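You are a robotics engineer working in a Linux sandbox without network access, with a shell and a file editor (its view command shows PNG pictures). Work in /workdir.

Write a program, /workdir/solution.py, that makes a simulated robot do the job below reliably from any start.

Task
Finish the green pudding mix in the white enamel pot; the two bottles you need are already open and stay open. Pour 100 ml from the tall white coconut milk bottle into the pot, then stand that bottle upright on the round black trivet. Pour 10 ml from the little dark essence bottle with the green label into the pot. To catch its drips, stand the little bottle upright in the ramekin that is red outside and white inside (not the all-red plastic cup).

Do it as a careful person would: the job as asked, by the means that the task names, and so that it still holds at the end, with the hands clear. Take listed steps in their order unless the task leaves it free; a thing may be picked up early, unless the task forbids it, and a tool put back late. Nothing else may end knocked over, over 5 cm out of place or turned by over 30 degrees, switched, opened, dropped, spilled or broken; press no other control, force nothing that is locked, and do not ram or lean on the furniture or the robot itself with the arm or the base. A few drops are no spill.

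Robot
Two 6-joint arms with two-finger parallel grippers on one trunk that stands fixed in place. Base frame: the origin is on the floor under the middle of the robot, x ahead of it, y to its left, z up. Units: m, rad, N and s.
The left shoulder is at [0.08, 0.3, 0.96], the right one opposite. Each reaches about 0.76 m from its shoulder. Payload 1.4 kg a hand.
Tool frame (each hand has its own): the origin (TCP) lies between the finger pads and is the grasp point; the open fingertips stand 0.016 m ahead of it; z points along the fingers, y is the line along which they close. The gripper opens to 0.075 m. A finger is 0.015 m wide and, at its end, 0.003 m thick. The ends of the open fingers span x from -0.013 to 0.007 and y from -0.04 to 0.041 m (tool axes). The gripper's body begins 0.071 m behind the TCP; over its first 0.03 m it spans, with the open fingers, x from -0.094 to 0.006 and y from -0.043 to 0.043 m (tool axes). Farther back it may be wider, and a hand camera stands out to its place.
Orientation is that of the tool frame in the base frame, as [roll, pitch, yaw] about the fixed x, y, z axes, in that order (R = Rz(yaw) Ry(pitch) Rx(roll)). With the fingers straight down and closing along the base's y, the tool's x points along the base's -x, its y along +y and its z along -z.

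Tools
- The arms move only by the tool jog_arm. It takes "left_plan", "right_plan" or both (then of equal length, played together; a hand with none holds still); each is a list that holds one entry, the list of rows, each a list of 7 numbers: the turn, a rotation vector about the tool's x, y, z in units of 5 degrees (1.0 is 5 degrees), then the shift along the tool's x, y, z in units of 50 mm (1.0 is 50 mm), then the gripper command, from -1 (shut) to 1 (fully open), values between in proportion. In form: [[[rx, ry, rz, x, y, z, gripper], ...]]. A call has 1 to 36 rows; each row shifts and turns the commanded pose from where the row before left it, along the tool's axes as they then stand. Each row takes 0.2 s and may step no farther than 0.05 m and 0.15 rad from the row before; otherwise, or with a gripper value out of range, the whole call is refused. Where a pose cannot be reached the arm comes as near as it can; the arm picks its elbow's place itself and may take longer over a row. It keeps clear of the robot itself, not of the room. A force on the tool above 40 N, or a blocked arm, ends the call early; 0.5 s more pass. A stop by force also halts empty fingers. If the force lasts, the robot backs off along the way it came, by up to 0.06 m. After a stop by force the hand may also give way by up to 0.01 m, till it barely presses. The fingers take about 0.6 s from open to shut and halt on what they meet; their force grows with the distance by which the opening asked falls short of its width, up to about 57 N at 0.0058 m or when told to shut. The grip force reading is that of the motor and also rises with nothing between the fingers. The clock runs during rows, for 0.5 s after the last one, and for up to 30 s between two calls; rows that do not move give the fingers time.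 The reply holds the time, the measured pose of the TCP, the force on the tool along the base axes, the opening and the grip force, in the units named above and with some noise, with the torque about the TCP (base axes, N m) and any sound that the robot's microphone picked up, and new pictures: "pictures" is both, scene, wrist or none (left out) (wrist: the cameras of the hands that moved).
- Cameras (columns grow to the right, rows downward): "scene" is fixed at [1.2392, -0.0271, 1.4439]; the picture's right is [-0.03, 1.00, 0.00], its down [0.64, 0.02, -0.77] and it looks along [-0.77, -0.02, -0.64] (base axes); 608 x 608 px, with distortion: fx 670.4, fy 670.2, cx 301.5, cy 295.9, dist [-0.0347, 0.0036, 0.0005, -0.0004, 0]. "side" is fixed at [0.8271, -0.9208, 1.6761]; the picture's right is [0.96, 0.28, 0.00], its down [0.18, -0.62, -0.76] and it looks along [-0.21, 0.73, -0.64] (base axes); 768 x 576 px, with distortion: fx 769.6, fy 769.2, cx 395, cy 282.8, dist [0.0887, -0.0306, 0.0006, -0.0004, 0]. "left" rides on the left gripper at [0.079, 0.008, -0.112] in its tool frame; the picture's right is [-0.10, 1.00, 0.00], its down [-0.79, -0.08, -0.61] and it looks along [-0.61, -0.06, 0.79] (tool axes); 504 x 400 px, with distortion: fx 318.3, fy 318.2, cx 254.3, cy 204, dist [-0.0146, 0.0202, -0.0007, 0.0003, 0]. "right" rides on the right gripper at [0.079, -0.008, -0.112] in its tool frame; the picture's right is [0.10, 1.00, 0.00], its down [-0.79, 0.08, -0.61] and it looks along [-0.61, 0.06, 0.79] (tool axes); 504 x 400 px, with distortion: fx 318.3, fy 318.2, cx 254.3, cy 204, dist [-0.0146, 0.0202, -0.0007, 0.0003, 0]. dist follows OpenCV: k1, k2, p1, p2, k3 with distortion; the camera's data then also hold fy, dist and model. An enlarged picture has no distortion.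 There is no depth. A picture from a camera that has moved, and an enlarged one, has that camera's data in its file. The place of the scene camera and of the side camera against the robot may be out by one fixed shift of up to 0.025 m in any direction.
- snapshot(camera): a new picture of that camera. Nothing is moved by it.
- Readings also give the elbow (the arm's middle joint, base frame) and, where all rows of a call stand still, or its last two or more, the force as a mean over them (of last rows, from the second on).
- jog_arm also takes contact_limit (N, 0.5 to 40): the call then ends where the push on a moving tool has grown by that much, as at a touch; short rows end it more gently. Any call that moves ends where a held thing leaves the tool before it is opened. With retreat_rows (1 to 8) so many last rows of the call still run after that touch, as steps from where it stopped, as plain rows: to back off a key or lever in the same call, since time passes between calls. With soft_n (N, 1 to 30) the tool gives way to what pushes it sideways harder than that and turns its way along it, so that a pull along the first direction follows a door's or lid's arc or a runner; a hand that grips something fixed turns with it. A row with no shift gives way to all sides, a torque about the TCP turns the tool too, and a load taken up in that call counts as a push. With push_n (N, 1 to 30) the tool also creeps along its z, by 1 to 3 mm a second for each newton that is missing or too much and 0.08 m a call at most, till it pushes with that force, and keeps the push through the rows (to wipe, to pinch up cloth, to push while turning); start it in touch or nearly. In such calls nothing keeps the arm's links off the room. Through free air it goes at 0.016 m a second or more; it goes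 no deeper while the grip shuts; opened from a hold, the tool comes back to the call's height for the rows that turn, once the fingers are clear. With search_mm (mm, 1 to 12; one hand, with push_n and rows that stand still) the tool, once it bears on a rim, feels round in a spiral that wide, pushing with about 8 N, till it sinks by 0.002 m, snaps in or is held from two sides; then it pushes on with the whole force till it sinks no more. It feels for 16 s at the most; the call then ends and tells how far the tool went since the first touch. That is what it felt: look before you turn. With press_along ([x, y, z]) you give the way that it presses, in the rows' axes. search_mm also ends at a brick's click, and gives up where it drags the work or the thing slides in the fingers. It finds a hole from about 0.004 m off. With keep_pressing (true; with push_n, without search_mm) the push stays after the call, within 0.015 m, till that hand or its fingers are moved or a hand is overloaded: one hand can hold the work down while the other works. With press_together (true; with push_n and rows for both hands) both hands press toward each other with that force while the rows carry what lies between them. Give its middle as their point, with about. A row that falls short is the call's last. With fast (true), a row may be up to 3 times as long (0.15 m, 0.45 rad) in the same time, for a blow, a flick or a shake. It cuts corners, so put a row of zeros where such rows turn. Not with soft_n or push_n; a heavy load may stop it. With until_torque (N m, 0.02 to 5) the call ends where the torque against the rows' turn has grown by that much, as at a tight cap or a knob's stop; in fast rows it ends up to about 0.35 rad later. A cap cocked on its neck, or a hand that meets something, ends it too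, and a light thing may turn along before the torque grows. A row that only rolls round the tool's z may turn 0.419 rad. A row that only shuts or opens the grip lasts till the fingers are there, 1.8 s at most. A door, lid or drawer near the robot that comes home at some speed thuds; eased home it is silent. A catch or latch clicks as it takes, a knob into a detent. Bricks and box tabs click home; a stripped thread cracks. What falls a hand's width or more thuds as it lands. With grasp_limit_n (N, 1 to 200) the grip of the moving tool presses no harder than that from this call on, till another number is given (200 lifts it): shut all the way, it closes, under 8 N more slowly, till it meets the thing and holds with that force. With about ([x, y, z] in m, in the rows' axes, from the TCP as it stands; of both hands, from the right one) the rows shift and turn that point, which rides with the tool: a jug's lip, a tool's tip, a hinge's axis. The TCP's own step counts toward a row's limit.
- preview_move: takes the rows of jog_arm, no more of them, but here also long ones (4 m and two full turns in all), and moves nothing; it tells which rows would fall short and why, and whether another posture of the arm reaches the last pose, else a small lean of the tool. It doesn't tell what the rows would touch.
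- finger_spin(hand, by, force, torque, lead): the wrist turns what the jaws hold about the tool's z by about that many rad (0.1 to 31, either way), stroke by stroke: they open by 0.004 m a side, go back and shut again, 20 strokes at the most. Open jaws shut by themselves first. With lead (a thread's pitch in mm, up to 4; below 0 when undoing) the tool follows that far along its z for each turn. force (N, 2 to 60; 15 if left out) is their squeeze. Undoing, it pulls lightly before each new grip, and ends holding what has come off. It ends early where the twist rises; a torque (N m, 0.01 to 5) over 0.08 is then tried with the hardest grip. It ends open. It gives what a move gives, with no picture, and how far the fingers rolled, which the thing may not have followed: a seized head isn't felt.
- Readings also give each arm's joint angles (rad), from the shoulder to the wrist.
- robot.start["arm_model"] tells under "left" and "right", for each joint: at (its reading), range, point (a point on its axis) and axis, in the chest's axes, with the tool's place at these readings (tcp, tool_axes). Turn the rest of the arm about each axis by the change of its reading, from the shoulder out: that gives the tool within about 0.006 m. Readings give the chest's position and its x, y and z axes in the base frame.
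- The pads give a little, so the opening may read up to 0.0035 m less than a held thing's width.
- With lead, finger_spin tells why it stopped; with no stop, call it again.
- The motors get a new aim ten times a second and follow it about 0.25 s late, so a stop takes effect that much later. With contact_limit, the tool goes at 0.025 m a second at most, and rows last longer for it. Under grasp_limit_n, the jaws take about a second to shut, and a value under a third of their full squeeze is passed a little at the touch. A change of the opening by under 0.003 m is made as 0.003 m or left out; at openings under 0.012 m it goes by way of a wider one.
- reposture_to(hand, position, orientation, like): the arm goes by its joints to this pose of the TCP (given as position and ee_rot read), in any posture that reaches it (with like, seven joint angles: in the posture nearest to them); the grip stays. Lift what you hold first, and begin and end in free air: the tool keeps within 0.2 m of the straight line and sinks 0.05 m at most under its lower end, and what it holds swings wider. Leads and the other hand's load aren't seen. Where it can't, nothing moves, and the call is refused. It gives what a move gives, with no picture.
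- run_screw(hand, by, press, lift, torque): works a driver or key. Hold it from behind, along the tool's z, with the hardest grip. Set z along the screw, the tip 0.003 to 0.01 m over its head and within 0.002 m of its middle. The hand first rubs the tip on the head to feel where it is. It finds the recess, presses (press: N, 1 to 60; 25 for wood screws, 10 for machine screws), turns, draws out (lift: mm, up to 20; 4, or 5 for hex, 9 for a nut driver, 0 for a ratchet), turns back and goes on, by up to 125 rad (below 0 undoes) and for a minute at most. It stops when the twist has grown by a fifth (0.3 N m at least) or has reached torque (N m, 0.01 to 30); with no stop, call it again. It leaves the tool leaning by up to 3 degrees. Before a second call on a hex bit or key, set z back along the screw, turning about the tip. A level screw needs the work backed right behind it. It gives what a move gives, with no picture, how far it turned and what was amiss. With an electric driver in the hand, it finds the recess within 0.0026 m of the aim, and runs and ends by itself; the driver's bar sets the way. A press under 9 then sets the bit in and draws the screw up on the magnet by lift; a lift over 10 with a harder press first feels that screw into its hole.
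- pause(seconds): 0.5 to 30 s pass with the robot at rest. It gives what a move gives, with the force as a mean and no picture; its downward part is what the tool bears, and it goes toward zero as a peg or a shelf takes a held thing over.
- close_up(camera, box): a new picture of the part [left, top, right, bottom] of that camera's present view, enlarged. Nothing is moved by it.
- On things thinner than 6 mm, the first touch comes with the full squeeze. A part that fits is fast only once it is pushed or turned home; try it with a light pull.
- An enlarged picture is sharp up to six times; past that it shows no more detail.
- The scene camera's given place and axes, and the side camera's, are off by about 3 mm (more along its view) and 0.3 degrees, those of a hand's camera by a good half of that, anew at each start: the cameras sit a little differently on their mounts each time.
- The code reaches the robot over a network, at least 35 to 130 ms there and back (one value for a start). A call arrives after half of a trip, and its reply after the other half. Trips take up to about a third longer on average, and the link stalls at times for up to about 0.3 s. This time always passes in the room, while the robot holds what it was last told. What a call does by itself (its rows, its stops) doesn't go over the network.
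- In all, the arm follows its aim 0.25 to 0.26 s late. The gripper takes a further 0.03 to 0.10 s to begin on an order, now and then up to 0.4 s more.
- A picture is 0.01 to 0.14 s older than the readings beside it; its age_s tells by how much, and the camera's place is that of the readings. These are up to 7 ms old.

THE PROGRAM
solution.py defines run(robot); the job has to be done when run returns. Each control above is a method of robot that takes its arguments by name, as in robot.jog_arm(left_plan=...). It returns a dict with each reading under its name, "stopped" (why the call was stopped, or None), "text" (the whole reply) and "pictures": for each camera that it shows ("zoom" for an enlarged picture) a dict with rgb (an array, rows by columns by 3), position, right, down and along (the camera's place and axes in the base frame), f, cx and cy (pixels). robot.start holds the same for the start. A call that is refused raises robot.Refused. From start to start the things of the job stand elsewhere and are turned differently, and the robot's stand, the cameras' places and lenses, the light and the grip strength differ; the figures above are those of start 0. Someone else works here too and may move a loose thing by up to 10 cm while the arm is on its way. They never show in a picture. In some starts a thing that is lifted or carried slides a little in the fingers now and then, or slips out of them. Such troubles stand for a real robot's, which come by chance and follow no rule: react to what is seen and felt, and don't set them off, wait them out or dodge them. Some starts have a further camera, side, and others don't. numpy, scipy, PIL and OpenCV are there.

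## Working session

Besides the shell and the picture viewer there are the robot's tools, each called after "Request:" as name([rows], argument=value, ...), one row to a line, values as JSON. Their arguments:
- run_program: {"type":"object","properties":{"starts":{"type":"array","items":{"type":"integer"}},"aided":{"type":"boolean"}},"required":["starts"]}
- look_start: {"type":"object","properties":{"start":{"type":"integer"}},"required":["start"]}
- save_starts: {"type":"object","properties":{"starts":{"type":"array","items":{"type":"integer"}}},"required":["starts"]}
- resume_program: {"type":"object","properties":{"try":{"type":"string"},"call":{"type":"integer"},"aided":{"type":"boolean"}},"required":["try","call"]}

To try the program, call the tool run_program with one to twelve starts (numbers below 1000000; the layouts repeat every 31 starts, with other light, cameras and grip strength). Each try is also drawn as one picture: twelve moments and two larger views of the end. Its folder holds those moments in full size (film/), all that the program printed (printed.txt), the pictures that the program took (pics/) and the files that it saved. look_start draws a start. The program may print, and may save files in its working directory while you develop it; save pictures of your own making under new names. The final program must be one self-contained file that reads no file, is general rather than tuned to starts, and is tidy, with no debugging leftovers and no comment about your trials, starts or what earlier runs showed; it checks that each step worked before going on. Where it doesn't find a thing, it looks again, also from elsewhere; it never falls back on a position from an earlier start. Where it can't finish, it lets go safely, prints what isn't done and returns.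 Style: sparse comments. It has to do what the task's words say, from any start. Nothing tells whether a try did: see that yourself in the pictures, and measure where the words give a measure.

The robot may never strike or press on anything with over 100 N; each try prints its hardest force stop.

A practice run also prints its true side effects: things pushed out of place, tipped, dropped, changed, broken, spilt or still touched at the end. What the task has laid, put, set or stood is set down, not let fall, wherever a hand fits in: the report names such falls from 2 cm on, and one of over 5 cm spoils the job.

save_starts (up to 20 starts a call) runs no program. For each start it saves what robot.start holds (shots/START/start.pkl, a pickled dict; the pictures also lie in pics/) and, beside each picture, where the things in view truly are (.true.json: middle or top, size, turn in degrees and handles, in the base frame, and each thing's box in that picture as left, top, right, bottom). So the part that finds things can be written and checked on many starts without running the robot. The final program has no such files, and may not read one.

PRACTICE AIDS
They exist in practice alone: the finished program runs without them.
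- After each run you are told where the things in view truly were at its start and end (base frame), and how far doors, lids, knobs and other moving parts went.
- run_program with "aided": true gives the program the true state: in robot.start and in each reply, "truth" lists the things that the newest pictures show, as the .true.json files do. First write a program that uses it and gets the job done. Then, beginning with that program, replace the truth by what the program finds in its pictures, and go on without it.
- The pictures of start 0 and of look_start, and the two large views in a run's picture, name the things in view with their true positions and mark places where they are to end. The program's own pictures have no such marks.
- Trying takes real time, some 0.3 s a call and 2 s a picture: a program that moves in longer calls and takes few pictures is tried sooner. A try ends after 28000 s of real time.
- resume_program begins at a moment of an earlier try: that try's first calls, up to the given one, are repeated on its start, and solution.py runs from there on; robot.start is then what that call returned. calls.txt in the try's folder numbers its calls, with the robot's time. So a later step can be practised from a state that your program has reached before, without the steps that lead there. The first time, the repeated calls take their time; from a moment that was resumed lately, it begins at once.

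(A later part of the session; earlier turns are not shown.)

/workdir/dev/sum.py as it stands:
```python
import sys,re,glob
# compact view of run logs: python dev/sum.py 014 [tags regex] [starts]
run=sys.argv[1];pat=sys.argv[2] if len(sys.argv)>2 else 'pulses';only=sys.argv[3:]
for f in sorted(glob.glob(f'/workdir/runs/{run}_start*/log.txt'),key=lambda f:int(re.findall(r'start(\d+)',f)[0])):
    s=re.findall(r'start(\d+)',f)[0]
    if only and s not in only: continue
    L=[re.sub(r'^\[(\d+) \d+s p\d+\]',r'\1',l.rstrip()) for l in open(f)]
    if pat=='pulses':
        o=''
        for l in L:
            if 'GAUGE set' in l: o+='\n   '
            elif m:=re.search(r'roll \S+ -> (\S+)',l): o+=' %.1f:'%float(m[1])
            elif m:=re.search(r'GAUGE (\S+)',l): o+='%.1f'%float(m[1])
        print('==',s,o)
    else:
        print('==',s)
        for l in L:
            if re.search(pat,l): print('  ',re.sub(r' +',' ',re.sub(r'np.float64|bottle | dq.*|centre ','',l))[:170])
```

Request:
run_program(starts=[215,222,223,224,225,226,227,228], aided=true)

```text
start 215: the program ran to its end; ended at 430 s after 343 calls; force stops 0; side effects: none; picture: runs/037_start215/film.png
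truly, at the start (base frame, m): coconut milk bottle middle [0.47, -0.1, 0.859], turned -131.0 degrees; enamel pot middle [0.7, -0.121, 0.806], turned -135.0 degrees; trivet top [0.403, 0.042, 0.778], turned -142.0 degrees; pandan essence bottle middle [0.602, 0.046, 0.805], turned -148.0 degrees; ramekin middle [0.547, 0.257, 0.783], turned -103.0 degrees; ladle middle [0.36, -0.312, 0.802], turned -146.0 degrees; spoon middle [0.438, -0.368, 0.769], turned -135.0 degrees; lid middle [0.552, -0.269, 0.768], turned -135.0 degrees; measuring jug middle [0.535, -0.472, 0.832], turned -125.0 degrees; trivet middle [0.403, 0.042, 0.769], turned -142.0 degrees; kitchen scale middle [0.216, -0.548, 0.769], turned -135.0 degrees; kitchen scale tare button middle [0.116, -0.526, 0.779], slid to -0.0 (shut 0.0, open 0.002); red pudding cup middle [0.696, -0.537, 0.783], turned -101.0 degrees; dial middle [0.506, -0.675, 0.808], turned to 0.0 degrees (shut 0.0, open 355.0); kitchen timer middle [0.506, -0.675, 0.777], turned -135.0 degrees; whisk middle [0.82, -0.222, 0.784], turned -137.0 degrees
truly, at the end (base frame, m): coconut milk bottle middle [0.401, 0.046, 0.877], turned -112.0 degrees; enamel pot middle [0.7, -0.121, 0.806], turned -135.0 degrees; trivet top [0.403, 0.042, 0.778], turned -142.0 degrees; pandan essence bottle middle [0.55, 0.25, 0.813], turned -109.0 degrees; ramekin middle [0.547, 0.257, 0.783], turned -103.0 degrees; ladle middle [0.36, -0.312, 0.802], turned -146.0 degrees; kitchen scale middle [0.216, -0.548, 0.769], turned -135.0 degrees; kitchen scale tare button middle [0.116, -0.526, 0.779], slid to -0.0 (shut 0.0, open 0.002); spoon middle [0.438, -0.368, 0.769], turned -135.0 degrees; measuring jug middle [0.535, -0.472, 0.832], turned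 -125.0 degrees; dial middle [0.506, -0.675, 0.808], turned to 0.0 degrees (shut 0.0, open 355.0); kitchen timer middle [0.506, -0.675, 0.777], turned -135.0 degrees
truly, parts that move: kitchen scale tare button slides from 0 (shut) to 2 (open) mm: -0 at the start, -0 to -0 on the way, -0 at the end; dial turns from 0 (shut) to 355 (open) degrees: 0 at the start, 0 to 0 on the way, 0 at the end; agar box flap turns from 0 (shut) to 150 (open) degrees: -0 at the start, -0 to -0 on the way, -0 at the end
inject 35 False
inject 55 True
inject 100 True
inject 139 True
Measured: 99.5 of 100 ml poured from the milk bottle
Measured: 9.8 of 10 ml poured from the essence bottle

start 222: the program ran to its end; ended at 473 s after 370 calls; force stops 0; side effects: none; picture: runs/037_start222/film.png
truly, at the start (base frame, m): coconut milk bottle middle [0.721, -0.028, 0.859], turned -45.0 degrees; enamel pot middle [0.665, 0.132, 0.806], turned 46.0 degrees; trivet top [0.557, -0.102, 0.778], turned -46.0 degrees; pandan essence bottle middle [0.358, 0.208, 0.805], turned -146.0 degrees; ramekin middle [0.383, -0.011, 0.783], turned -124.0 degrees; fluted pudding mould middle [0.387, 0.444, 0.795], turned -45.0 degrees; lid middle [0.587, 0.403, 0.767], turned -45.0 degrees; trivet middle [0.557, -0.102, 0.769], turned -46.0 degrees; banana slice middle [0.531, 0.554, 0.768], turned -167.0 degrees; gas knob middle [0.189, 0.527, 0.807], turned to 0.0 degrees (shut 0.0, open 170.0); banana slice middle [0.565, 0.545, 0.768], turned -178.0 degrees; banana slice middle [0.511, 0.583, 0.768], turned -150.0 degrees; banana slice middle [0.544, 0.588, 0.768], turned -141.0 degrees; banana slice middle [0.597, 0.56, 0.768], turned 141.0 degrees; cartridge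 lock middle [0.331, 0.631, 0.798], slid to 0.0 (shut 0.0, open 0.01); cartridge cover middle [0.312, 0.64, 0.842], turned to -0.0 degrees (shut 0.0, open 120.0)
truly, at the end (base frame, m): coconut milk bottle middle [0.555, -0.104, 0.877], turned -47.0 degrees; enamel pot middle [0.665, 0.132, 0.806], turned 46.0 degrees; trivet top [0.557, -0.102, 0.778], turned -46.0 degrees; pandan essence bottle middle [0.386, -0.017, 0.813], turned -146.0 degrees; ramekin middle [0.383, -0.011, 0.783], turned -124.0 degrees; gas knob middle [0.189, 0.527, 0.807], turned to 0.0 degrees (shut 0.0, open 170.0); cartridge cover middle [0.312, 0.64, 0.842], turned to -0.0 degrees (shut 0.0, open 120.0); fluted pudding mould middle [0.387, 0.444, 0.795], turned -45.0 degrees; cartridge lock middle [0.331, 0.631, 0.798], slid to 0.0 (shut 0.0, open 0.01); table gas stove middle [0.198, 0.714, 0.816], turned -45.0 degrees; banana slice middle [0.511, 0.583, 0.768], turned -150.0 degrees; banana slice middle [0.531, 0.554, 0.768], turned -167.0 degrees; banana slice middle [0.515, 0.618, 0.768], turned 125.0 degrees; banana slice middle [0.544, 0.588, 0.768], turned -141.0 degrees; banana slice middle [0.565, 0.545, 0.768], turned -178.0 degrees; banana slice middle [0.539, 0.642, 0.768], turned 68.0 degrees
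truly, parts that move: gas knob turns from 0 (shut) to 170 (open) degrees: 0 at the start, 0 to 0 on the way, 0 at the end; cartridge lock slides from 0 (shut) to 10 (open) mm: 0 at the start, 0 to 0 on the way, 0 at the end; cartridge cover turns from 0 (shut) to 120 (open) degrees: -0 at the start, -0 to -0 on the way, -0 at the end; agar box flap turns from 0 (shut) to 150 (open) degrees: -0 at the start, -0 to -0 on the way, -0 at the end
inject 236 True
inject 238 True
Measured: 98.6 of 100 ml poured from the milk bottle
Measured: 9.8 of 10 ml poured from the essence bottle

start 223: the program ran to its end; ended at 547 s after 452 calls; force stops 0; side effects: none; picture: runs/037_start223/film.png
truly, at the start (base frame, m): coconut milk bottle middle [0.721, -0.099, 0.859], turned -45.0 degrees; enamel pot middle [0.687, 0.134, 0.806], turned -45.0 degrees; trivet top [0.656, -0.252, 0.778], turned -35.0 degrees; pandan essence bottle middle [0.34, 0.112, 0.805], turned 140.0 degrees; ramekin middle [0.484, -0.035, 0.783], turned -41.0 degrees; fluted pudding mould middle [0.387, 0.373, 0.795], turned -45.0 degrees; lid middle [0.587, 0.332, 0.767], turned -45.0 degrees; banana slice middle [0.531, 0.484, 0.768], turned -167.0 degrees; gas knob middle [0.189, 0.456, 0.807], turned to 0.0 degrees (shut 0.0, open 170.0); banana slice middle [0.511, 0.512, 0.768], turned -150.0 degrees; banana slice middle [0.565, 0.475, 0.768], turned -178.0 degrees; cartridge lock middle [0.331, 0.56, 0.798], slid to 0.0 (shut 0.0, open 0.01); trivet middle [0.656, -0.252, 0.769], turned -35.0 degrees; cartridge cover middle [0.312, 0.569, 0.842], turned to -0.0 degrees (shut 0.0, open 120.0); banana slice middle [0.544, 0.518, 0.768], turned -141.0 degrees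; gas cartridge middle [0.295, 0.564, 0.807], turned -45.0 degrees
truly, at the end (base frame, m): coconut milk bottle middle [0.662, -0.253, 0.877], turned -40.0 degrees; enamel pot middle [0.687, 0.134, 0.806], turned -45.0 degrees; trivet top [0.656, -0.252, 0.778], turned -35.0 degrees; pandan essence bottle middle [0.484, -0.041, 0.813], turned -177.0 degrees; ramekin middle [0.484, -0.035, 0.783], turned -41.0 degrees; cartridge cover middle [0.312, 0.569, 0.842], turned to -0.0 degrees (shut 0.0, open 120.0); gas cartridge middle [0.295, 0.564, 0.807], turned -45.0 degrees; gas knob middle [0.189, 0.456, 0.807], turned to 0.0 degrees (shut 0.0, open 170.0); cartridge lock middle [0.331, 0.56, 0.798], slid to 0.0 (shut 0.0, open 0.01); table gas stove middle [0.198, 0.643, 0.816], turned -45.0 degrees; fluted pudding mould middle [0.387, 0.373, 0.795], turned -45.0 degrees; banana slice middle [0.511, 0.512, 0.768], turned -150.0 degrees; banana slice middle [0.515, 0.547, 0.768], turned 125.0 degrees; banana slice middle [0.531, 0.484, 0.768], turned -167.0 degrees; banana slice middle [0.544, 0.518, 0.768], turned -141.0 degrees; banana slice middle [0.539, 0.572, 0.768], turned 68.0 degrees
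truly, parts that move: gas knob turns from 0 (shut) to 170 (open) degrees: 0 at the start, 0 to 0 on the way, 0 at the end; cartridge lock slides from 0 (shut) to 10 (open) mm: 0 at the start, 0 to 0 on the way, 0 at the end; cartridge cover turns from 0 (shut) to 120 (open) degrees: -0 at the start, -0 to -0 on the way, -0 at the end; agar box flap turns from 0 (shut) to 150 (open) degrees: -0 at the start, -0 to -0 on the way, -0 at the end; agar box flap turns from 0 (shut) to 150 (open) degrees: -0 at the start, -0 to -0 on the way, -0 at the end; agar box flap turns from 0 (shut) to 150 (open) degrees: 110 at the start, 110 to 110 on the way, 110 at the end
inject 48 True
inject 82 True
inject 147 True
inject 149 True
Measured: 98.9 of 100 ml poured from the milk bottle
Measured: 10.1 of 10 ml poured from the essence bottle

start 224: the program ran to its end; ended at 392 s after 347 calls; force stops 0; side effects: none; picture: runs/037_start224/film.png
truly, at the start (base frame, m): coconut milk bottle middle [0.59, -0.23, 0.859], turned -90.0 degrees; enamel pot middle [0.702, -0.028, 0.806], turned -96.0 degrees; trivet top [0.406, -0.107, 0.778], turned 103.0 degrees; pandan essence bottle middle [0.475, 0.27, 0.805], turned 43.0 degrees; ramekin middle [0.347, 0.12, 0.783], turned 3.0 degrees; trivet middle [0.406, -0.107, 0.769], turned 103.0 degrees; ladle middle [0.625, -0.417, 0.802], turned -101.0 degrees; fluted pudding mould middle [0.688, 0.34, 0.795], turned -90.0 degrees; gas knob middle [0.606, 0.539, 0.807], turned to 0.0 degrees (shut 0.0, open 170.0); lid middle [0.73, -0.25, 0.768], turned -90.0 degrees; spoon middle [0.72, -0.4, 0.769], turned -90.0 degrees; lid middle [0.8, 0.17, 0.767], turned -90.0 degrees; cartridge cover middle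 [0.773, 0.532, 0.842], turned to -0.0 degrees (shut 0.0, open 120.0); cartridge lock middle [0.78, 0.512, 0.798], slid to 0.0 (shut 0.0, open 0.01)
truly, at the end (base frame, m): coconut milk bottle middle [0.409, -0.107, 0.877], turned -52.0 degrees; enamel pot middle [0.702, -0.028, 0.806], turned -96.0 degrees; trivet top [0.406, -0.107, 0.778], turned 103.0 degrees; pandan essence bottle middle [0.345, 0.114, 0.813], turned -6.0 degrees; ramekin middle [0.347, 0.12, 0.783], turned 3.0 degrees; gas knob middle [0.606, 0.539, 0.807], turned to 0.0 degrees (shut 0.0, open 170.0); ladle middle [0.625, -0.417, 0.802], turned -101.0 degrees
truly, parts that move: gas knob turns from 0 (shut) to 170 (open) degrees: 0 at the start, 0 to 0 on the way, 0 at the end; cartridge cover turns from 0 (shut) to 120 (open) degrees: -0 at the start, -0 to -0 on the way, -0 at the end; cartridge lock slides from 0 (shut) to 10 (open) mm: 0 at the start, 0 to 0 on the way, 0 at the end; agar box flap turns from 0 (shut) to 150 (open) degrees: -0 at the start, -0 to -0 on the way, -0 at the end
inject 169 True
inject 203 True
inject 229 True
inject 238 False
Measured: 98.1 of 100 ml poured from the milk bottle
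Measured: 10.0 of 10 ml poured from the essence bottle

start 225: the program ran to its end; ended at 1233 s after 1006 calls; force stops 0; side effects: none; picture: runs/037_start225/film.png
truly, at the start (base frame, m): coconut milk bottle middle [0.721, -0.099, 0.859], turned -45.0 degrees; enamel pot middle [0.687, 0.134, 0.806], turned -45.0 degrees; trivet top [0.52, -0.157, 0.778], turned -127.0 degrees; pandan essence bottle middle [0.349, 0.111, 0.805], turned -93.0 degrees; ramekin middle [0.441, 0.035, 0.783], turned 109.0 degrees; fluted pudding mould middle [0.387, 0.373, 0.795], turned -45.0 degrees; trivet middle [0.52, -0.157, 0.769], turned -127.0 degrees; lid middle [0.587, 0.332, 0.767], turned -45.0 degrees; banana slice middle [0.531, 0.484, 0.768], turned -167.0 degrees; banana slice middle [0.511, 0.512, 0.768], turned -150.0 degrees; banana slice middle [0.565, 0.475, 0.768], turned -178.0 degrees; gas knob middle [0.189, 0.456, 0.807], turned to 0.0 degrees (shut 0.0, open 170.0); cartridge lock middle [0.331, 0.56, 0.798], slid to 0.0 (shut 0.0, open 0.01); cartridge cover middle [0.312, 0.569, 0.842], turned to -0.0 degrees (shut 0.0, open 120.0); banana slice middle [0.544, 0.518, 0.768], turned -141.0 degrees; banana slice middle [0.515, 0.547, 0.768], turned 125.0 degrees
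truly, at the end (base frame, m): coconut milk bottle middle [0.524, -0.15, 0.877], turned -56.0 degrees; enamel pot middle [0.687, 0.134, 0.806], turned -45.0 degrees; trivet top [0.52, -0.157, 0.778], turned -127.0 degrees; pandan essence bottle middle [0.449, 0.031, 0.813], turned -78.0 degrees; ramekin middle [0.441, 0.035, 0.783], turned 109.0 degrees; cartridge cover middle [0.312, 0.569, 0.842], turned to -0.0 degrees (shut 0.0, open 120.0); gas cartridge middle [0.295, 0.564, 0.807], turned -45.0 degrees; gas knob middle [0.189, 0.456, 0.807], turned to 0.0 degrees (shut 0.0, open 170.0); cartridge lock middle [0.331, 0.56, 0.798], slid to 0.0 (shut 0.0, open 0.01); table gas stove middle [0.198, 0.643, 0.816], turned -45.0 degrees; fluted pudding mould middle [0.387, 0.373, 0.795], turned -45.0 degrees; banana slice middle [0.511, 0.512, 0.768], turned -150.0 degrees; banana slice middle [0.515, 0.547, 0.768], turned 125.0 degrees; banana slice middle [0.531, 0.484, 0.768], turned -167.0 degrees; banana slice middle [0.544, 0.518, 0.768], turned -141.0 degrees; banana slice middle [0.539, 0.572, 0.768], turned 68.0 degrees
truly, parts that move: gas knob turns from 0 (shut) to 170 (open) degrees: 0 at the start, 0 to 0 on the way, 0 at the end; cartridge lock slides from 0 (shut) to 10 (open) mm: 0 at the start, 0 to 0 on the way, 0 at the end; cartridge cover turns from 0 (shut) to 120 (open) degrees: -0 at the start, -0 to -0 on the way, -0 at the end; agar box flap turns from 0 (shut) to 150 (open) degrees: -0 at the start, -0 to -0 on the way, -0 at the end; agar box flap turns from 0 (shut) to 150 (open) degrees: -0 at the start, -0 to -0 on the way, -0 at the end; agar box flap turns from 0 (shut) to 150 (open) degrees: 110 at the start, 110 to 110 on the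 way, 110 at the end
inject 81 True
inject 290 True
inject 292 True
inject 328 True
Measured: 98.1 of 100 ml poured from the milk bottle
Measured: 9.8 of 10 ml poured from the essence bottle

start 226: the program ran to its end; ended at 382 s after 348 calls; force stops 0; side effects: none; picture: runs/037_start226/film.png
truly, at the start (base frame, m): coconut milk bottle middle [0.686, -0.064, 0.859], turned -45.0 degrees; enamel pot middle [0.652, 0.17, 0.806], turned -45.0 degrees; trivet top [0.636, -0.263, 0.778], turned -32.0 degrees; pandan essence bottle middle [0.446, 0.11, 0.805], turned -99.0 degrees; ramekin middle [0.366, -0.013, 0.783], turned -2.0 degrees; fluted pudding mould middle [0.352, 0.409, 0.795], turned -45.0 degrees; lid middle [0.552, 0.368, 0.767], turned -45.0 degrees; trivet middle [0.636, -0.263, 0.769], turned -32.0 degrees; banana slice middle [0.496, 0.519, 0.768], turned -167.0 degrees; banana slice middle [0.53, 0.51, 0.768], turned -178.0 degrees; banana slice middle [0.476, 0.548, 0.768], turned -150.0 degrees; banana slice middle [0.509, 0.553, 0.768], turned -141.0 degrees; banana slice middle [0.561, 0.525, 0.768], turned 141.0 degrees; banana slice middle [0.54, 0.55, 0.768], turned -117.0 degrees; plate for the banana slices middle [0.525, 0.561, 0.77], turned -45.0 degrees; banana slice middle [0.479, 0.582, 0.768], turned 125.0 degrees
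truly, at the end (base frame, m): coconut milk bottle middle [0.638, -0.262, 0.877], turned -63.0 degrees; enamel pot middle [0.652, 0.17, 0.806], turned -45.0 degrees; trivet top [0.636, -0.263, 0.778], turned -32.0 degrees; pandan essence bottle middle [0.367, -0.007, 0.813], turned -121.0 degrees; ramekin middle [0.364, -0.01, 0.783], turned 1.0 degrees; cartridge cover middle [0.276, 0.604, 0.842], turned to -0.0 degrees (shut 0.0, open 120.0); gas knob middle [0.154, 0.492, 0.807], turned to 0.0 degrees (shut 0.0, open 170.0); cartridge lock middle [0.296, 0.596, 0.798], slid to 0.0 (shut 0.0, open 0.01); fluted pudding mould middle [0.352, 0.409, 0.795], turned -45.0 degrees; banana slice middle [0.476, 0.548, 0.768], turned -150.0 degrees; table gas stove middle [0.163, 0.679, 0.816], turned -45.0 degrees; banana slice middle [0.496, 0.519, 0.768], turned -167.0 degrees; banana slice middle [0.479, 0.582, 0.768], turned 125.0 degrees; banana slice middle [0.509, 0.553, 0.768], turned -141.0 degrees; banana slice middle [0.53, 0.51, 0.768], turned -178.0 degrees; banana slice middle [0.504, 0.607, 0.768], turned 68.0 degrees
truly, parts that move: cartridge cover turns from 0 (shut) to 120 (open) degrees: -0 at the start, -0 to -0 on the way, -0 at the end; gas knob turns from 0 (shut) to 170 (open) degrees: 0 at the start, 0 to 0 on the way, 0 at the end; cartridge lock slides from 0 (shut) to 10 (open) mm: 0 at the start, 0 to 0 on the way, 0 at the end; agar box flap turns from 0 (shut) to 150 (open) degrees: -0 at the start, -0 to -0 on the way, -0 at the end; agar box flap turns from 0 (shut) to 150 (open) degrees: -0 at the start, -0 to -0 on the way, -0 at the end; agar box flap turns from 0 (shut) to 150 (open) degrees: 110 at the start, 110 to 110 on the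 way, 110 at the end
inject 46 True
inject 72 True
inject 74 True
inject 145 True
Measured: 100.6 of 100 ml poured from the milk bottle
Not done: about 12.0 of 10 ml poured from the essence bottle

start 227: the program ran to its end; ended at 544 s after 473 calls; force stops 0; side effects: none; picture: runs/037_start227/film.png
truly, at the start (base frame, m): coconut milk bottle middle [0.757, -0.064, 0.859], turned -45.0 degrees; enamel pot middle [0.722, 0.17, 0.806], turned -45.0 degrees; trivet top [0.698, -0.285, 0.778], turned 157.0 degrees; pandan essence bottle middle [0.455, 0.103, 0.805], turned -160.0 degrees; ramekin middle [0.552, 0.035, 0.783], turned -177.0 degrees; fluted pudding mould middle [0.423, 0.409, 0.795], turned -45.0 degrees; lid middle [0.622, 0.368, 0.767], turned -45.0 degrees; gas knob middle [0.224, 0.492, 0.807], turned to 0.0 degrees (shut 0.0, open 170.0); banana slice middle [0.567, 0.519, 0.768], turned -167.0 degrees; cartridge lock middle [0.366, 0.596, 0.798], slid to 0.0 (shut 0.0, open 0.01); cartridge cover middle [0.347, 0.604, 0.842], turned to -0.0 degrees (shut 0.0, open 120.0); banana slice middle [0.601, 0.51, 0.768], turned -178.0 degrees; trivet middle [0.698, -0.285, 0.769], turned 157.0 degrees; gas cartridge middle [0.33, 0.599, 0.807], turned -45.0 degrees; banana slice middle [0.58, 0.553, 0.768], turned -141.0 degrees; banana slice middle [0.55, 0.582, 0.768], turned 125.0 degrees
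truly, at the end (base frame, m): coconut milk bottle middle [0.709, -0.283, 0.877], turned -69.0 degrees; enamel pot middle [0.722, 0.17, 0.806], turned -45.0 degrees; trivet top [0.698, -0.285, 0.778], turned 157.0 degrees; pandan essence bottle middle [0.559, 0.029, 0.813], turned -163.0 degrees; ramekin middle [0.552, 0.035, 0.783], turned -177.0 degrees; gas knob middle [0.224, 0.492, 0.807], turned to 0.0 degrees (shut 0.0, open 170.0); cartridge cover middle [0.347, 0.604, 0.842], turned to -0.0 degrees (shut 0.0, open 120.0); gas cartridge middle [0.33, 0.599, 0.807], turned -45.0 degrees; cartridge lock middle [0.366, 0.596, 0.798], slid to 0.0 (shut 0.0, open 0.01); fluted pudding mould middle [0.423, 0.409, 0.795], turned -45.0 degrees; table gas stove middle [0.233, 0.679, 0.816], turned -45.0 degrees; banana slice middle [0.547, 0.548, 0.768], turned -150.0 degrees; banana slice middle [0.55, 0.582, 0.768], turned 125.0 degrees; banana slice middle [0.567, 0.519, 0.768], turned -167.0 degrees; banana slice middle [0.58, 0.553, 0.768], turned -141.0 degrees; banana slice middle [0.575, 0.607, 0.768], turned 68.0 degrees
truly, parts that move: gas knob turns from 0 (shut) to 170 (open) degrees: 0 at the start, 0 to 0 on the way, 0 at the end; cartridge lock slides from 0 (shut) to 10 (open) mm: 0 at the start, 0 to 0 on the way, 0 at the end; cartridge cover turns from 0 (shut) to 120 (open) degrees: -0 at the start, -0 to -0 on the way, -0 at the end; agar box flap turns from 0 (shut) to 150 (open) degrees: -0 at the start, -0 to 110 on the way, 110 at the end
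inject 65 True
inject 136 True
inject 181 True
inject 342 False
Measured: 100.1 of 100 ml poured from the milk bottle
Measured: 9.8 of 10 ml poured from the essence bottle

start 228: the program ran to its end; ended at 569 s after 447 calls; force stops 0; side effects: none; picture: runs/037_start228/film.png
truly, at the start (base frame, m): coconut milk bottle middle [0.766, -0.093, 0.859], turned -51.0 degrees; enamel pot middle [0.758, 0.134, 0.806], turned -45.0 degrees; trivet top [0.654, -0.213, 0.778], turned 34.0 degrees; pandan essence bottle middle [0.549, 0.064, 0.805], turned -9.0 degrees; ramekin middle [0.441, -0.006, 0.783], turned 127.0 degrees; fluted pudding mould middle [0.458, 0.373, 0.795], turned -45.0 degrees; cartridge cover middle [0.382, 0.569, 0.842], turned to -0.0 degrees (shut 0.0, open 120.0); cartridge lock middle [0.402, 0.56, 0.798], slid to 0.0 (shut 0.0, open 0.01); lid middle [0.658, 0.332, 0.767], turned -45.0 degrees; trivet middle [0.654, -0.213, 0.769], turned 34.0 degrees; banana slice middle [0.602, 0.484, 0.768], turned -167.0 degrees; banana slice middle [0.582, 0.512, 0.768], turned -150.0 degrees; banana slice middle [0.636, 0.475, 0.768], turned -178.0 degrees; banana slice middle [0.615, 0.518, 0.768], turned -141.0 degrees; banana slice middle [0.585, 0.547, 0.768], turned 125.0 degrees; plate for the banana slices middle [0.631, 0.525, 0.77], turned -45.0 degrees
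truly, at the end (base frame, m): coconut milk bottle middle [0.656, -0.211, 0.877], turned -36.0 degrees; enamel pot middle [0.758, 0.134, 0.806], turned -45.0 degrees; trivet top [0.654, -0.213, 0.778], turned 34.0 degrees; pandan essence bottle middle [0.454, -0.006, 0.813], turned -22.0 degrees; ramekin middle [0.445, -0.006, 0.783], turned 129.0 degrees; gas knob middle [0.26, 0.456, 0.807], turned to 0.0 degrees (shut 0.0, open 170.0); cartridge cover middle [0.382, 0.569, 0.842], turned to -0.0 degrees (shut 0.0, open 120.0); cartridge lock middle [0.402, 0.56, 0.798], slid to 0.0 (shut 0.0, open 0.01); table gas stove middle [0.269, 0.643, 0.816], turned -45.0 degrees; fluted pudding mould middle [0.458, 0.373, 0.795], turned -45.0 degrees; banana slice middle [0.582, 0.512, 0.768], turned -150.0 degrees; banana slice middle [0.585, 0.547, 0.768], turned 125.0 degrees; banana slice middle [0.602, 0.484, 0.768], turned -167.0 degrees; banana slice middle [0.615, 0.518, 0.768], turned -141.0 degrees; banana slice middle [0.61, 0.572, 0.768], turned 68.0 degrees; banana slice middle [0.636, 0.475, 0.768], turned -178.0 degrees
truly, parts that move: cartridge cover turns from 0 (shut) to 120 (open) degrees: -0 at the start, -0 to -0 on the way, -0 at the end; cartridge lock slides from 0 (shut) to 10 (open) mm: 0 at the start, 0 to 0 on the way, 0 at the end; gas knob turns from 0 (shut) to 170 (open) degrees: 0 at the start, 0 to 0 on the way, 0 at the end; agar box flap turns from 0 (shut) to 150 (open) degrees: -0 at the start, -0 to -0 on the way, -0 at the end
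inject 57 True
inject 111 True
inject 317 True
Measured: 100.2 of 100 ml poured from the milk bottle
Measured: 9.6 of 10 ml poured from the essence bottle
```

```bash
cd /workdir; python dev/sum.py 037 pulses 2>&1 | cut -c1-700
```

```text
== 215 
    81.7:0.0
    81.8:0.6 84.9:21.7 87.4:62.783.3
    84.0:0.0 85.7:0.0 87.6:3.0
    83.9:0.1 85.3:0.1 87.1:0.5 88.2:4.2 88.9:13.2
    79.2:-0.1 81.4:-0.0 83.7:-0.0 85.8:1.0 88.1:4.3 89.7:6.4 90.4:8.5 90.6:9.4
== 222 
    81.9:-0.0 85.5:14.3 87.9:44.5 89.1:70.6 89.1:79.6 89.8:89.2 89.6:93.9 90.0:97.2 89.7:98.6
    79.4:0.0 81.6:0.0 83.8:0.0 86.2:4.2 88.1:7.3 88.6:7.68.6
    82.4:0.0 83.2:-0.0 83.7:0.0 84.4:0.0 84.9:-0.0 85.7:0.0 86.6:0.0 87.4:0.0 88.0:0.0 88.8:0.8
== 223 
    81.4:0.1
    81.7:-0.1 85.3:14.3
    82.2:-0.1 85.7:12.2 88.3:48.7 89.0:67.8 88.7:71.182.3
    83.8:-0.0 84.4:-0.0 84.6:-0.0 85.0:-0.0 85.7:-0.0 86.6:-0.1 87.2:-0.1 88.2:-0.1 88.5:0.1 89.2:2.3
    79.4:0.0 81.7:-0.1 83.8:0.0 86.0:1.3 88.6:6.0 89.7:8.0 90.0:8.0 90.1:8.6 90.4:9.7
== 224 
    82.0:0.0 85.3:2.7 88.4:42.7 89.4:69.5 90.2:87.1 89.9:89.1 90.1:93.8 90.4:98.1
    79.2:-0.0
    79.3:-0.0-0.2
    79.3:-0.0
    79.1:-0.0 81.1:-0.0 83.7:3.2 85.6:5.6 86.6:8.4 86.7:8.5 87.2:9.1 87.2:9.8
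== 225 
    82.1:0.1 85.3:18.3
    82.6:-0.1 85.9:22.3 87.7:50.1 88.3:59.6 88.1:67.7 88.8:77.4 88.2:77.7 88.4:79.8
    79.7:0.0 81.6:-0.0 84.2:0.0 86.5:3.6 88.5:6.8 89.1:7.87.9
    82.2:-0.1 82.4:-0.0
   
    82.5:0.0 83.4:0.1 84.1:0.1 85.2:0.1 86.4:0.1 87.2:0.0 88.5:0.2 89.4:0.5 89.9:1.1 87.9:1.1 88.2:0.9 88.2:1.0 86.6:1.0 86.3:1.0 86.5:0.9 86.6:1.1
    82.5:-0.1 83.0:-0.0 83.1:-0.1 82.7:0.0 82.4:0.0 82.4:-0.1 81.4:-0.0 82.0:-0.1 82.4:-0.1 83.0:-0.1 83.3:-0.0 83.8:0.1 84.0:-0.1 84.6:-0.0 85.1:-0.0
    82.0:-0.1 81.8:-0.0 82.2:0.0 82.7:-0.0 83.3:-0.0 83.7:-0.0 84.1:-0.0 84.7:-0.0 85.2:0.0 85.6:0.0 84.6:0.0 85.0:0.1 85.5:0.0 86.1:0.0 86.7:-0.0 87.2:-0.0 87.6:0.1 87.8:0.0 88.1:0.0 88.6:-0.0 88.9:0.0 89.3:0.1 90.1:-0.0 90.6:0.0 91.0:0.6
== 226 
   6.5
   -0.4
    82.6:8.9 84.9:42.4 86.6:75.0 86.4:87.1 86.4:91.094.5
    79.1:-0.0 81.6:0.0 83.8:0.0 86.0:1.0 88.4:4.9 89.8:7.4 90.3:7.9 90.7:7.9 90.8:8.0 91.3:7.9 91.5:7.9 91.7:11.5
== 227 
    81.8:-0.1 85.3:13.413.9
    82.8:0.0 85.9:14.5 88.7:55.8 88.9:70.5 89.3:81.2 89.0:82.5
    83.8:-0.0 84.5:-0.0 85.0:-0.0
    83.9:-0.0 84.4:-0.1 85.4:-0.1 85.8:-0.1 86.8:-0.1 87.5:-0.0 88.1:-0.0 88.5:-0.0 89.5:3.7
    79.5:0.0 81.5:0.1 83.8:0.1 86.0:0.1 88.4:3.6 90.3:7.3 91.0:8.9 90.9:9.4
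== 228 
    82.2:0.9 85.6:35.2
    83.5:15.0 84.5:33.2 85.7:52.7 85.7:58.6
   
    84.0:0.1 85.0:0.5 85.5:1.4 86.5:6.3
    79.2:-0.2 80.8:-0.1 83.0:-0.1 85.3:-0.0 87.3:-0.2 89.7:3.83.6
    81.6:0.0 83.6:0.0 85.6:0.0 87.9:-0.1 90.6:3.0 91.5:3.0 91.8:3.8 92.2:3.9 92.5:5.3 92.6:5.6
```

```bash
cd /workdir; grep -v "follow\|window\|cand\|inspect" runs/037_start226/log.txt | awk '/grasp True \(.*3[0-9]\./{f=1} f' | cut -c1-170 | head -70
```

```text
[194 211s p141] grasp True (np.float64(33.2), array([39.4,  5.8]))
[195 211s p142] held grasp essence bottle centre err(tool) [-5.4  3.3 -1.1] tilt 0 0.2 w 0.0333
[197 215s p143] track esse True [-0.1 -0.1 -0.4  0.2 -0.5] match 0.97
[197 215s p143] weigh 0.120 [ 2.4 -1.   4.3 -0.6  2.5  1.2]
[198 215s p144] held lifted essence bottle centre err(tool) [-5.1  2.6 -0.5] tilt 0 0.6 w 0.0333
[200 215s p146] find pot True [0.667 0.155 0.76 ] err [-2.3  1.7  0. ] handle 140.0 135.0
[200 215s p146] pour plan [ 0.362  0.815  1.26   0.079  1.951 -1.021] cost 0.32 hidden 0.12 mouth [  5.8  -9.9 189.5]
[204 223s p147] track esse True [ 0.5  1.3 -1.3  0.2 -1.3] match 0.91
[206 223s p149] find pot True [0.667 0.155 0.76 ] err [-2.3  1.7  0. ] handle 140.0 135.0
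[212 223s p155] GAUGE set 6
[213 228s p155] roll 79.3 -> 79.12
[215 234s p156] track esse True [ 0.6  0.9 -1.2  0.2 -1.9] match 0.91
[221 234s p162] GAUGE -0.02 +- 0.08
[222 238s p162] roll 81.4 -> 81.56
[224 243s p163] track esse True [ 0.6  1.1 -1.1  0.3 -2.2] match 0.91
[230 243s p169] GAUGE 0.04 +- 0.08
[231 248s p169] roll 83.7 -> 83.75
[233 253s p170] track esse True [ 0.7  1.1 -1.2  0.3 -2.7] match 0.91
[239 253s p176] GAUGE 0.00 +- 0.08
[240 259s p176] roll 86.0 -> 85.99
[242 264s p177] track esse True [ 0.5  0.8 -0.7  0.4 -3.2] match 0.91
[248 264s p183] GAUGE 0.96 +- 0.08
[249 269s p183] roll 88.3 -> 88.40
[251 274s p184] track esse True [ 0.6  1.5 -1.3  0.9 -3.2] match 0.91
[257 274s p190] GAUGE 4.94 +- 0.08
[258 280s p190] roll 89.9 -> 89.83
[260 285s p191] track esse True [ 0.6  1.2 -1.3  0.8 -3.3] match 0.91
[266 285s p197] GAUGE 7.37 +- 0.15
[267 291s p197] roll 90.5 -> 90.35
[269 297s p198] track esse True [ 0.7  1.1 -1.4  0.7 -2.9] match 0.91
[275 297s p204] GAUGE 7.93 +- 0.14
[276 302s p204] roll 90.7 -> 90.71
[278 308s p205] track esse True [ 0.7  1.1 -1.5  0.4 -2.3] match 0.91
[284 308s p211] GAUGE 7.90 +- 0.12
[285 313s p211] roll 90.9 -> 90.76
[287 319s p212] track esse True [ 0.6  1.1 -1.1  0.6 -2.7] match 0.91
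[293 319s p218] GAUGE 7.96 +- 0.15
[294 324s p218] roll 91.1 -> 91.29
[296 330s p219] track esse True [ 0.6  1.  -0.9  0.7 -2.8] match 0.91
[302 330s p225] GAUGE 7.93 +- 0.15
[303 336s p225] roll 91.4 -> 91.55
[305 341s p226] track esse True [ 0.7  1.  -1.   0.7 -2.8] match 0.91
[311 341s p232] GAUGE 7.91 +- 0.15
[312 347s p232] roll 91.7 -> 91.69
[314 352s p233] track esse True [ 0.6  1.  -0.9  0.6 -2.9] match 0.91
[320 352s p239] GAUGE 11.50 +- 0.14
[321 352s p240] held poured essence bottle centre err(tool) [-8.1 -3.5 -0.7] tilt 62 62.1 w 0.0331
[323 352s p242] find ramekin True [ 0.361 -0.009  0.76 ] err [-4.9  3.8  0. ]
[325 352s p244] refine ramekin err [-4.4  3.9  0. ]
[327 359s p245] track esse True [ 0.1  0.8 -1.7  0.7 -1.6] match 0.93
[328 359s p246] held hover essence bottle centre err(tool) [-5.1  4.5  0.2] tilt 1 0.6 w 0.0331
[330 359s p248] find ramekin True [ 0.362 -0.009  0.76 ] err [-4.4  3.9  0. ]
[332 362s p249] track esse True [ 0.1  1.1 -2.1  0.9 -2.2] match 0.86
[336 369s p249] opening 0.045500000000000006 0.0452
[338 372s p249] set_down True droop 4.9
[339 373s p250] look top of the essence bottle True score 0.22 tool [ 46.4   5.5 125. ] err [-0.2 -1.2  3.2] bias [-1.2  1.8  1.5]
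[342 378s p252] find ramekin True [ 0.362 -0.009  0.76 ] err [-2.4  0.9  0. ]
[344 378s p254] find essence bottle True [ 0.368 -0.007  0.771] err [0.6 0.3 3. ]
[344 378s p254] stands True seen True true offset [3. 3. 8.] tilt 0
[346 378s p256] find trivet True [ 0.635 -0.26   0.76 ] err [-1.3  2.7  0. ]
[346 378s p256] find milk bottle True [ 0.635 -0.26   0.778] err [-3.4  1.5  0. ]
[346 378s p256] stands True seen True true offset [ 2.  1. 18.] tilt 0
[348 378s p258] find ramekin True [ 0.362 -0.009  0.76 ] err [-2.4  0.9  0. ]
[348 378s p258] find essence bottle True [ 0.368 -0.007  0.771] err [0.6 0.3 3. ]
[348 378s p258] stands True seen True true offset [3. 3. 8.] tilt 0
```

```bash
cd /workdir; grep -v "window\|cand\|inspect" runs/037_start226/log.txt | awk '/^\[240 /{f=1} /^\[321 /{f=0} f' | grep "pace" | sed 's/.*lag/lag/' | cut -c1-170; echo; grep -v "follow\|window\|cand\|inspect\|find\|look\|refine" runs/037_start225/log.txt | awk '/^\[29[0-9] /{f=1} f' | cut -c1-110 | sed 's/ p[0-9]*\]/]/; s/match //; s/track esse True//' | awk '/roll/{printf "\n%s", $0; next} {sub(/^\[[0-9]+ [0-9]+s\]/,""); printf " |%s",$0}' | cut -c1-260 | head -64
```

```text
lag 4.5 p [0.69  0.173 0.965] err [-0.8  0.3 -2.1] dq [-0.4 -1.   6.  -0.4 -2.5  1.3] trim [ 3.6  2.5 12.1 -0.6 -5.  -0.5] q3 1.25
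lag 4.7 p [0.691 0.172 0.966] err [ 0.2 -0.3 -0.3] dq [ 0.4  0.7  2.  -5.3  0.4 -1.9] trim [ 3.2  1.8 10.1 -0.6 -5.4  1.4] q3 1.25
lag 4.3 p [0.692 0.172 0.968] err [1.  0.3 0.8] dq [-1.6  1.  -3.1 -1.5 -2.9  0.3] trim [ 4.8  0.8 13.2 -0.6 -2.5  1.1] q3 1.25
lag 5.2 p [0.692 0.172 0.967] err [-0.9 -0.2 -0.5] dq [ 1.4 -1.   1.3  3.4  2.6  4.1] trim [ 3.3  1.8 11.9 -0.6 -5.1 -3. ] q3 1.25
lag 5.1 p [0.692 0.172 0.968] err [ 0.1  0.2 -0.7] dq [-0.5  0.6  2.1 -2.9 -0.3 -1.3] trim [ 3.8  1.1  9.8 -0.6 -4.7 -1.6] q3 1.25
lag 7.0 p [0.692 0.173 0.966] err [-0.2  0.5 -1.2] dq [-0.6  0.4  2.8 -1.8 -0.3  3.3] trim [ 4.4  0.8  7.  -0.6 -4.4 -4.9] q3 1.26
lag 5.7 p [0.692 0.172 0.968] err [ 0.4 -0.8  1.5] dq [ 0.9 -1.1  0.1 -4.8 -0.3 -1.4] trim [ 3.5  1.8  6.9 -0.6 -4.1 -3.5] q3 1.26
lag 6.7 p [0.692 0.172 0.967] err [ 0.7  0.3 -0.2] dq [-1.1  1.9 -1.4 -1.4 -1.2 -6.8] trim [ 4.6 -0.1  8.3 -0.6 -2.9  3.3] q3 1.26
lag 5.1 p [0.693 0.172 0.968] err [0.7 0.2 1.8] dq [ 0.3  0.5 -2.  -5.9  4.2  2.5] trim [ 4.3 -0.5 10.3 -0.6 -7.2  0.7] q3 1.25

 |  [ 3.1  1.1  0.2  0.7 -0.1] 0.96 | GAUGE 7.88 +- 0.12 |  [3.3 0.8 0.3 0.6 0.8] 0.96 | recovered left | pour plan [ 0.395  1.051  0.794  0.411  2.12  -0.925] cost 0.35 hidden 0.00 mouth [-14.3  22.9 |  [3.2 0.9 0.3 0.8 0.1] 0.97 | GAUGE set 6
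[318 383s] roll 82.3 -> 82.20 |  [4.8 1.1 1.5 0.8 0. ] 0.97 | GAUGE -0.08 +- 0.10
[327 394s] roll 82.4 -> 82.42 |  [5.  1.2 1.9 0.7 0.3] 0.97 | GAUGE -0.03 +- 0.09 |  [4.9 0.8 2.1 0.9 0.9] 0.97 | recovered left | pour plan [0.114 1.069 0.794 0.403 0.893 0.871] cost 0.44 hidden 0.21 mouth [-27.1   0.8 184.9 |  [ 9.9  1.1  2.4 -0.   1.5] 0.89
[409 491s] roll 82.3 -> 82.47 |  [-0.6  0.8 -1.4  0.7  0.4] 0.98 | GAUGE 0.02 +- 0.09
[418 502s] roll 83.5 -> 83.40 |  [-0.4  0.8 -1.9  0.9  0.9] 0.98 | GAUGE 0.09 +- 0.08
[427 513s] roll 84.3 -> 84.13 |  [-0.3  0.8 -1.6  0.7  0.4] 0.98 | GAUGE 0.07 +- 0.09
[436 524s] roll 85.1 -> 85.23 |  [-0.4  0.7 -1.5  1.   0.8] 0.98 | GAUGE 0.07 +- 0.09
[445 535s] roll 86.4 -> 86.42 |  [-0.6  0.8 -1.6  0.9  0.8] 0.98 | GAUGE 0.10 +- 0.08
[454 547s] roll 87.5 -> 87.22 |  [-0.7  1.  -1.6  0.7  0.5] 0.98 | GAUGE 0.02 +- 0.09
[463 558s] roll 88.4 -> 88.53 |  [-0.7  0.9 -1.7  0.8  0.6] 0.98 | GAUGE 0.19 +- 0.09
[472 570s] roll 89.5 -> 89.37 |  [-1.4  1.1 -1.5  0.6  0.6] 0.98 | GAUGE 0.54 +- 0.08
[481 582s] roll 89.8 -> 89.90 |  [1.7 0.3 0.9 0.8 1.4] 0.98 | GAUGE 1.05 +- 0.09
[490 594s] roll 88.2 -> 87.88 |  [ 2.3 -0.1  1.2  1.   1.2] 0.98 | GAUGE 1.05 +- 0.09
[499 605s] roll 87.9 -> 88.16 |  [2.4 0.1 0.9 0.9 1.1] 0.98 | GAUGE 0.95 +- 0.10
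[508 616s] roll 88.1 -> 88.20 |  [ 5.9 -0.8  4.4  1.   1.5] 0.98 | GAUGE 0.98 +- 0.09
[517 628s] roll 86.5 -> 86.63 |  [ 6.8 -0.7  4.4  1.2  0.6] 0.98 | GAUGE 0.97 +- 0.09
[526 640s] roll 86.5 -> 86.33 |  [ 7.6 -1.   4.4  0.9  1.1] 0.98 | GAUGE 1.04 +- 0.10
[535 651s] roll 86.2 -> 86.50 |  [ 7.7 -1.3  4.7  0.9  1.4] 0.98 | GAUGE 0.91 +- 0.10
[544 663s] roll 86.4 -> 86.62 |  [10.6 -2.5  6.3  1.   1.8] 0.98 | GAUGE 1.05 +- 0.09 | held poured essence bottle centre err(tool) [ -9.1   0.9 -12.1] tilt 61 61.5 w 0.033 |  [-0.3  0.5  0.8  0.3  1.8] 0.98 | held hover essence bottle centre err(tool) [-10.2 
[604 735s] roll 82.3 -> 82.51 |  [ 0.4 -0.2 -1.2  0.6  0.1] 0.97 | GAUGE -0.08 +- 0.08
[613 746s] roll 83.1 -> 82.96 |  [ 0.5 -0.3 -1.   0.4  0.2] 0.97 | GAUGE -0.02 +- 0.08
[622 756s] roll 83.4 -> 83.09 |  [3.  1.2 0.3 0.6 0.7] 0.97 | GAUGE -0.08 +- 0.08
[631 768s] roll 82.5 -> 82.71 |  [4.1 1.9 1.1 0.5 0.7] 0.96 | GAUGE 0.03 +- 0.09
[640 779s] roll 82.6 -> 82.40 |  [4.3 2.2 0.9 0.4 1.1] 0.96 | GAUGE 0.03 +- 0.09
[649 790s] roll 82.8 -> 82.39 |  [7.5 1.  1.8 0.7 0.8] 0.97 | GAUGE -0.06 +- 0.09
[658 801s] roll 81.4 -> 81.36 |  [7.6 1.  2.1 0.7 0.8] 0.97 | GAUGE -0.03 +- 0.08
[667 812s] roll 81.9 -> 82.03 |  [7.7 1.2 1.9 0.5 0.8] 0.97 | GAUGE -0.06 +- 0.09
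[676 822s] roll 82.5 -> 82.39 |  [7.9 1.1 1.9 0.6 0.9] 0.97 | GAUGE -0.10 +- 0.08
[685 834s] roll 82.9 -> 82.95 |  [7.9 1.2 2.1 0.7 0.8] 0.97 | GAUGE -0.09 +- 0.10
[694 845s] roll 83.5 -> 83.27 |  [7.8 0.9 2.4 0.5 0.4] 0.97 | GAUGE -0.04 +- 0.08
[703 856s] roll 83.8 -> 83.78 |  [8.  1.2 1.8 0.7 0.8] 0.97 | GAUGE 0.06 +- 0.07
[712 867s] roll 84.1 -> 84.05 |  [8.  1.1 2.2 0.6 0.7] 0.97 | GAUGE -0.06 +- 0.09
[721 878s] roll 84.5 -> 84.57 |  [8.1 1.4 1.8 0.6 0.9] 0.97 | GAUGE -0.01 +- 0.09
[730 889s] roll 85.0 -> 85.07 |  [10.6  0.   3.   0.4  0.8] 0.97 | GAUGE -0.03 +- 0.09 | held poured essence bottle centre err(tool) [-11.8   1.1 -10.8] tilt 62 61.7 w 0.033 | pour plan [ 0.448  1.101  0.777  0.304  2.243 -0.888] cost 0.72 hidden 0.01 mouth [-
[754 910s] roll 82.3 -> 81.96 |  [ 1.2  0.3 -0.1  0.9  0.4] 0.96 | GAUGE -0.06 +- 0.09
[763 921s] roll 81.6 -> 81.80 |  [ 1.2  0.2 -0.2  0.6  0.5] 0.96 | GAUGE -0.01 +- 0.09
[772 932s] roll 82.3 -> 82.23 |  [ 1.2  0.2 -0.3  0.7  0.4] 0.96 | GAUGE 0.02 +- 0.09
[781 943s] roll 82.7 -> 82.68 |  [ 1.3  0.2 -0.   0.7  0.4] 0.96 | GAUGE -0.03 +- 0.09
[790 954s] roll 83.2 -> 83.33 |  [ 1.1  0.2 -0.   0.8  0.3] 0.97 | GAUGE -0.03 +- 0.09
[799 965s] roll 83.9 -> 83.68 |  [ 1.2  0.2 -0.1  0.9  0.5] 0.97 | GAUGE -0.01 +- 0.10
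[808 977s] roll 84.1 -> 84.08 |  [ 1.1  0.3  0.1  0.6 -0.1] 0.97 | GAUGE -0.01 +- 0.10
[817 988s] roll 84.6 -> 84.69 |  [ 1.1  0.4 -0.3  1.  -0. ] 0.97 | GAUGE -0.03 +- 0.10
[826 1000s] roll 85.2 -> 85.21 |  [ 0.9  0.2  0.1  0.9 -0. ] 0.96 | GAUGE 0.03 +- 0.09
[835 1011s] roll 85.7 -> 85.59 |  [ 3.7 -1.7  2.8  0.8 -0. ] 0.96 | GAUGE 0.03 +- 0.09
[844 1023s] roll 84.5 -> 84.63 |  [ 3.9 -1.2  2.7  0.9 -0. ] 0.96 | GAUGE 0.02 +- 0.09
[853 1034s] roll 85.1 -> 85.03 |  [ 3.8 -1.5  2.6  0.6 -0.3] 0.96 | GAUGE 0.08 +- 0.09
[862 1046s] roll 85.5 -> 85.51 |  [ 4.  -1.5  2.4  1.  -0.3] 0.96 | GAUGE 0.03 +- 0.10
[871 1058s] roll 86.0 -> 86.11 |  [ 4.  -1.5  3.   0.7 -0.4] 0.96 | GAUGE 0.00 +- 0.09
[880 1070s] roll 86.7 -> 86.71 |  [ 4.1 -1.9  3.1  1.1 -0.5] 0.96 | GAUGE -0.01 +- 0.09
[889 1082s] roll 87.2 -> 87.20 |  [ 4.2 -1.6  2.6  0.7 -0.5] 0.97 | GAUGE -0.01 +- 0.10
[898 1094s] roll 87.7 -> 87.59 |  [ 3.9 -1.3  2.7  0.7 -0.2] 0.96 | GAUGE 0.08 +- 0.09
[907 1106s] roll 88.1 -> 87.84 |  [ 4.6 -2.8  4.3  0.7 -0.4] 0.95 | GAUGE 0.04 +- 0.09
[916 1118s] roll 88.0 -> 88.06 |  [ 4.7 -2.3  4.1  0.9 -0.7] 0.95 | GAUGE 0.01 +- 0.08
[925 1130s] roll 88.6 -> 88.62 |  [ 4.8 -2.1  3.8  0.8 -0.4] 0.96 | GAUGE -0.02 +- 0.09
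[934 1143s] roll 89.2 -> 88.86 |  [ 4.9 -2.6  4.1  1.  -0.4] 0.95 | GAUGE 0.03 +- 0.09
[943 1155s] roll 89.3 -> 89.31 |  [ 4.9 -2.5  3.9  0.7 -0.7] 0.95 | GAUGE 0.07 +- 0.09
[952 1168s] roll 89.8 -> 90.06 |  [ 4.8 -2.8  4.2  1.1 -0.6] 0.96 | GAUGE -0.03 +- 0.08
[961 1180s] roll 90.7 -> 90.62 |  [ 4.8 -2.9  4.4  0.7 -0.7] 0.95 | GAUGE 0.01 +- 0.09
[970 1193s] roll 91.2 -> 91.00 |  [ 5.  -2.6  4.   0.8 -0.5] 0.96 | GAUGE 0.56 +- 0.08 | held poured essence bottle centre err(tool) [ -8.    1.2 -13.5] tilt 62 62.2 w 0.033 |  [ 5.  -2.6  4.7 -0.1 -0.1] 0.97 | held hover essence bottle centre err(tool) [-9.8 
```

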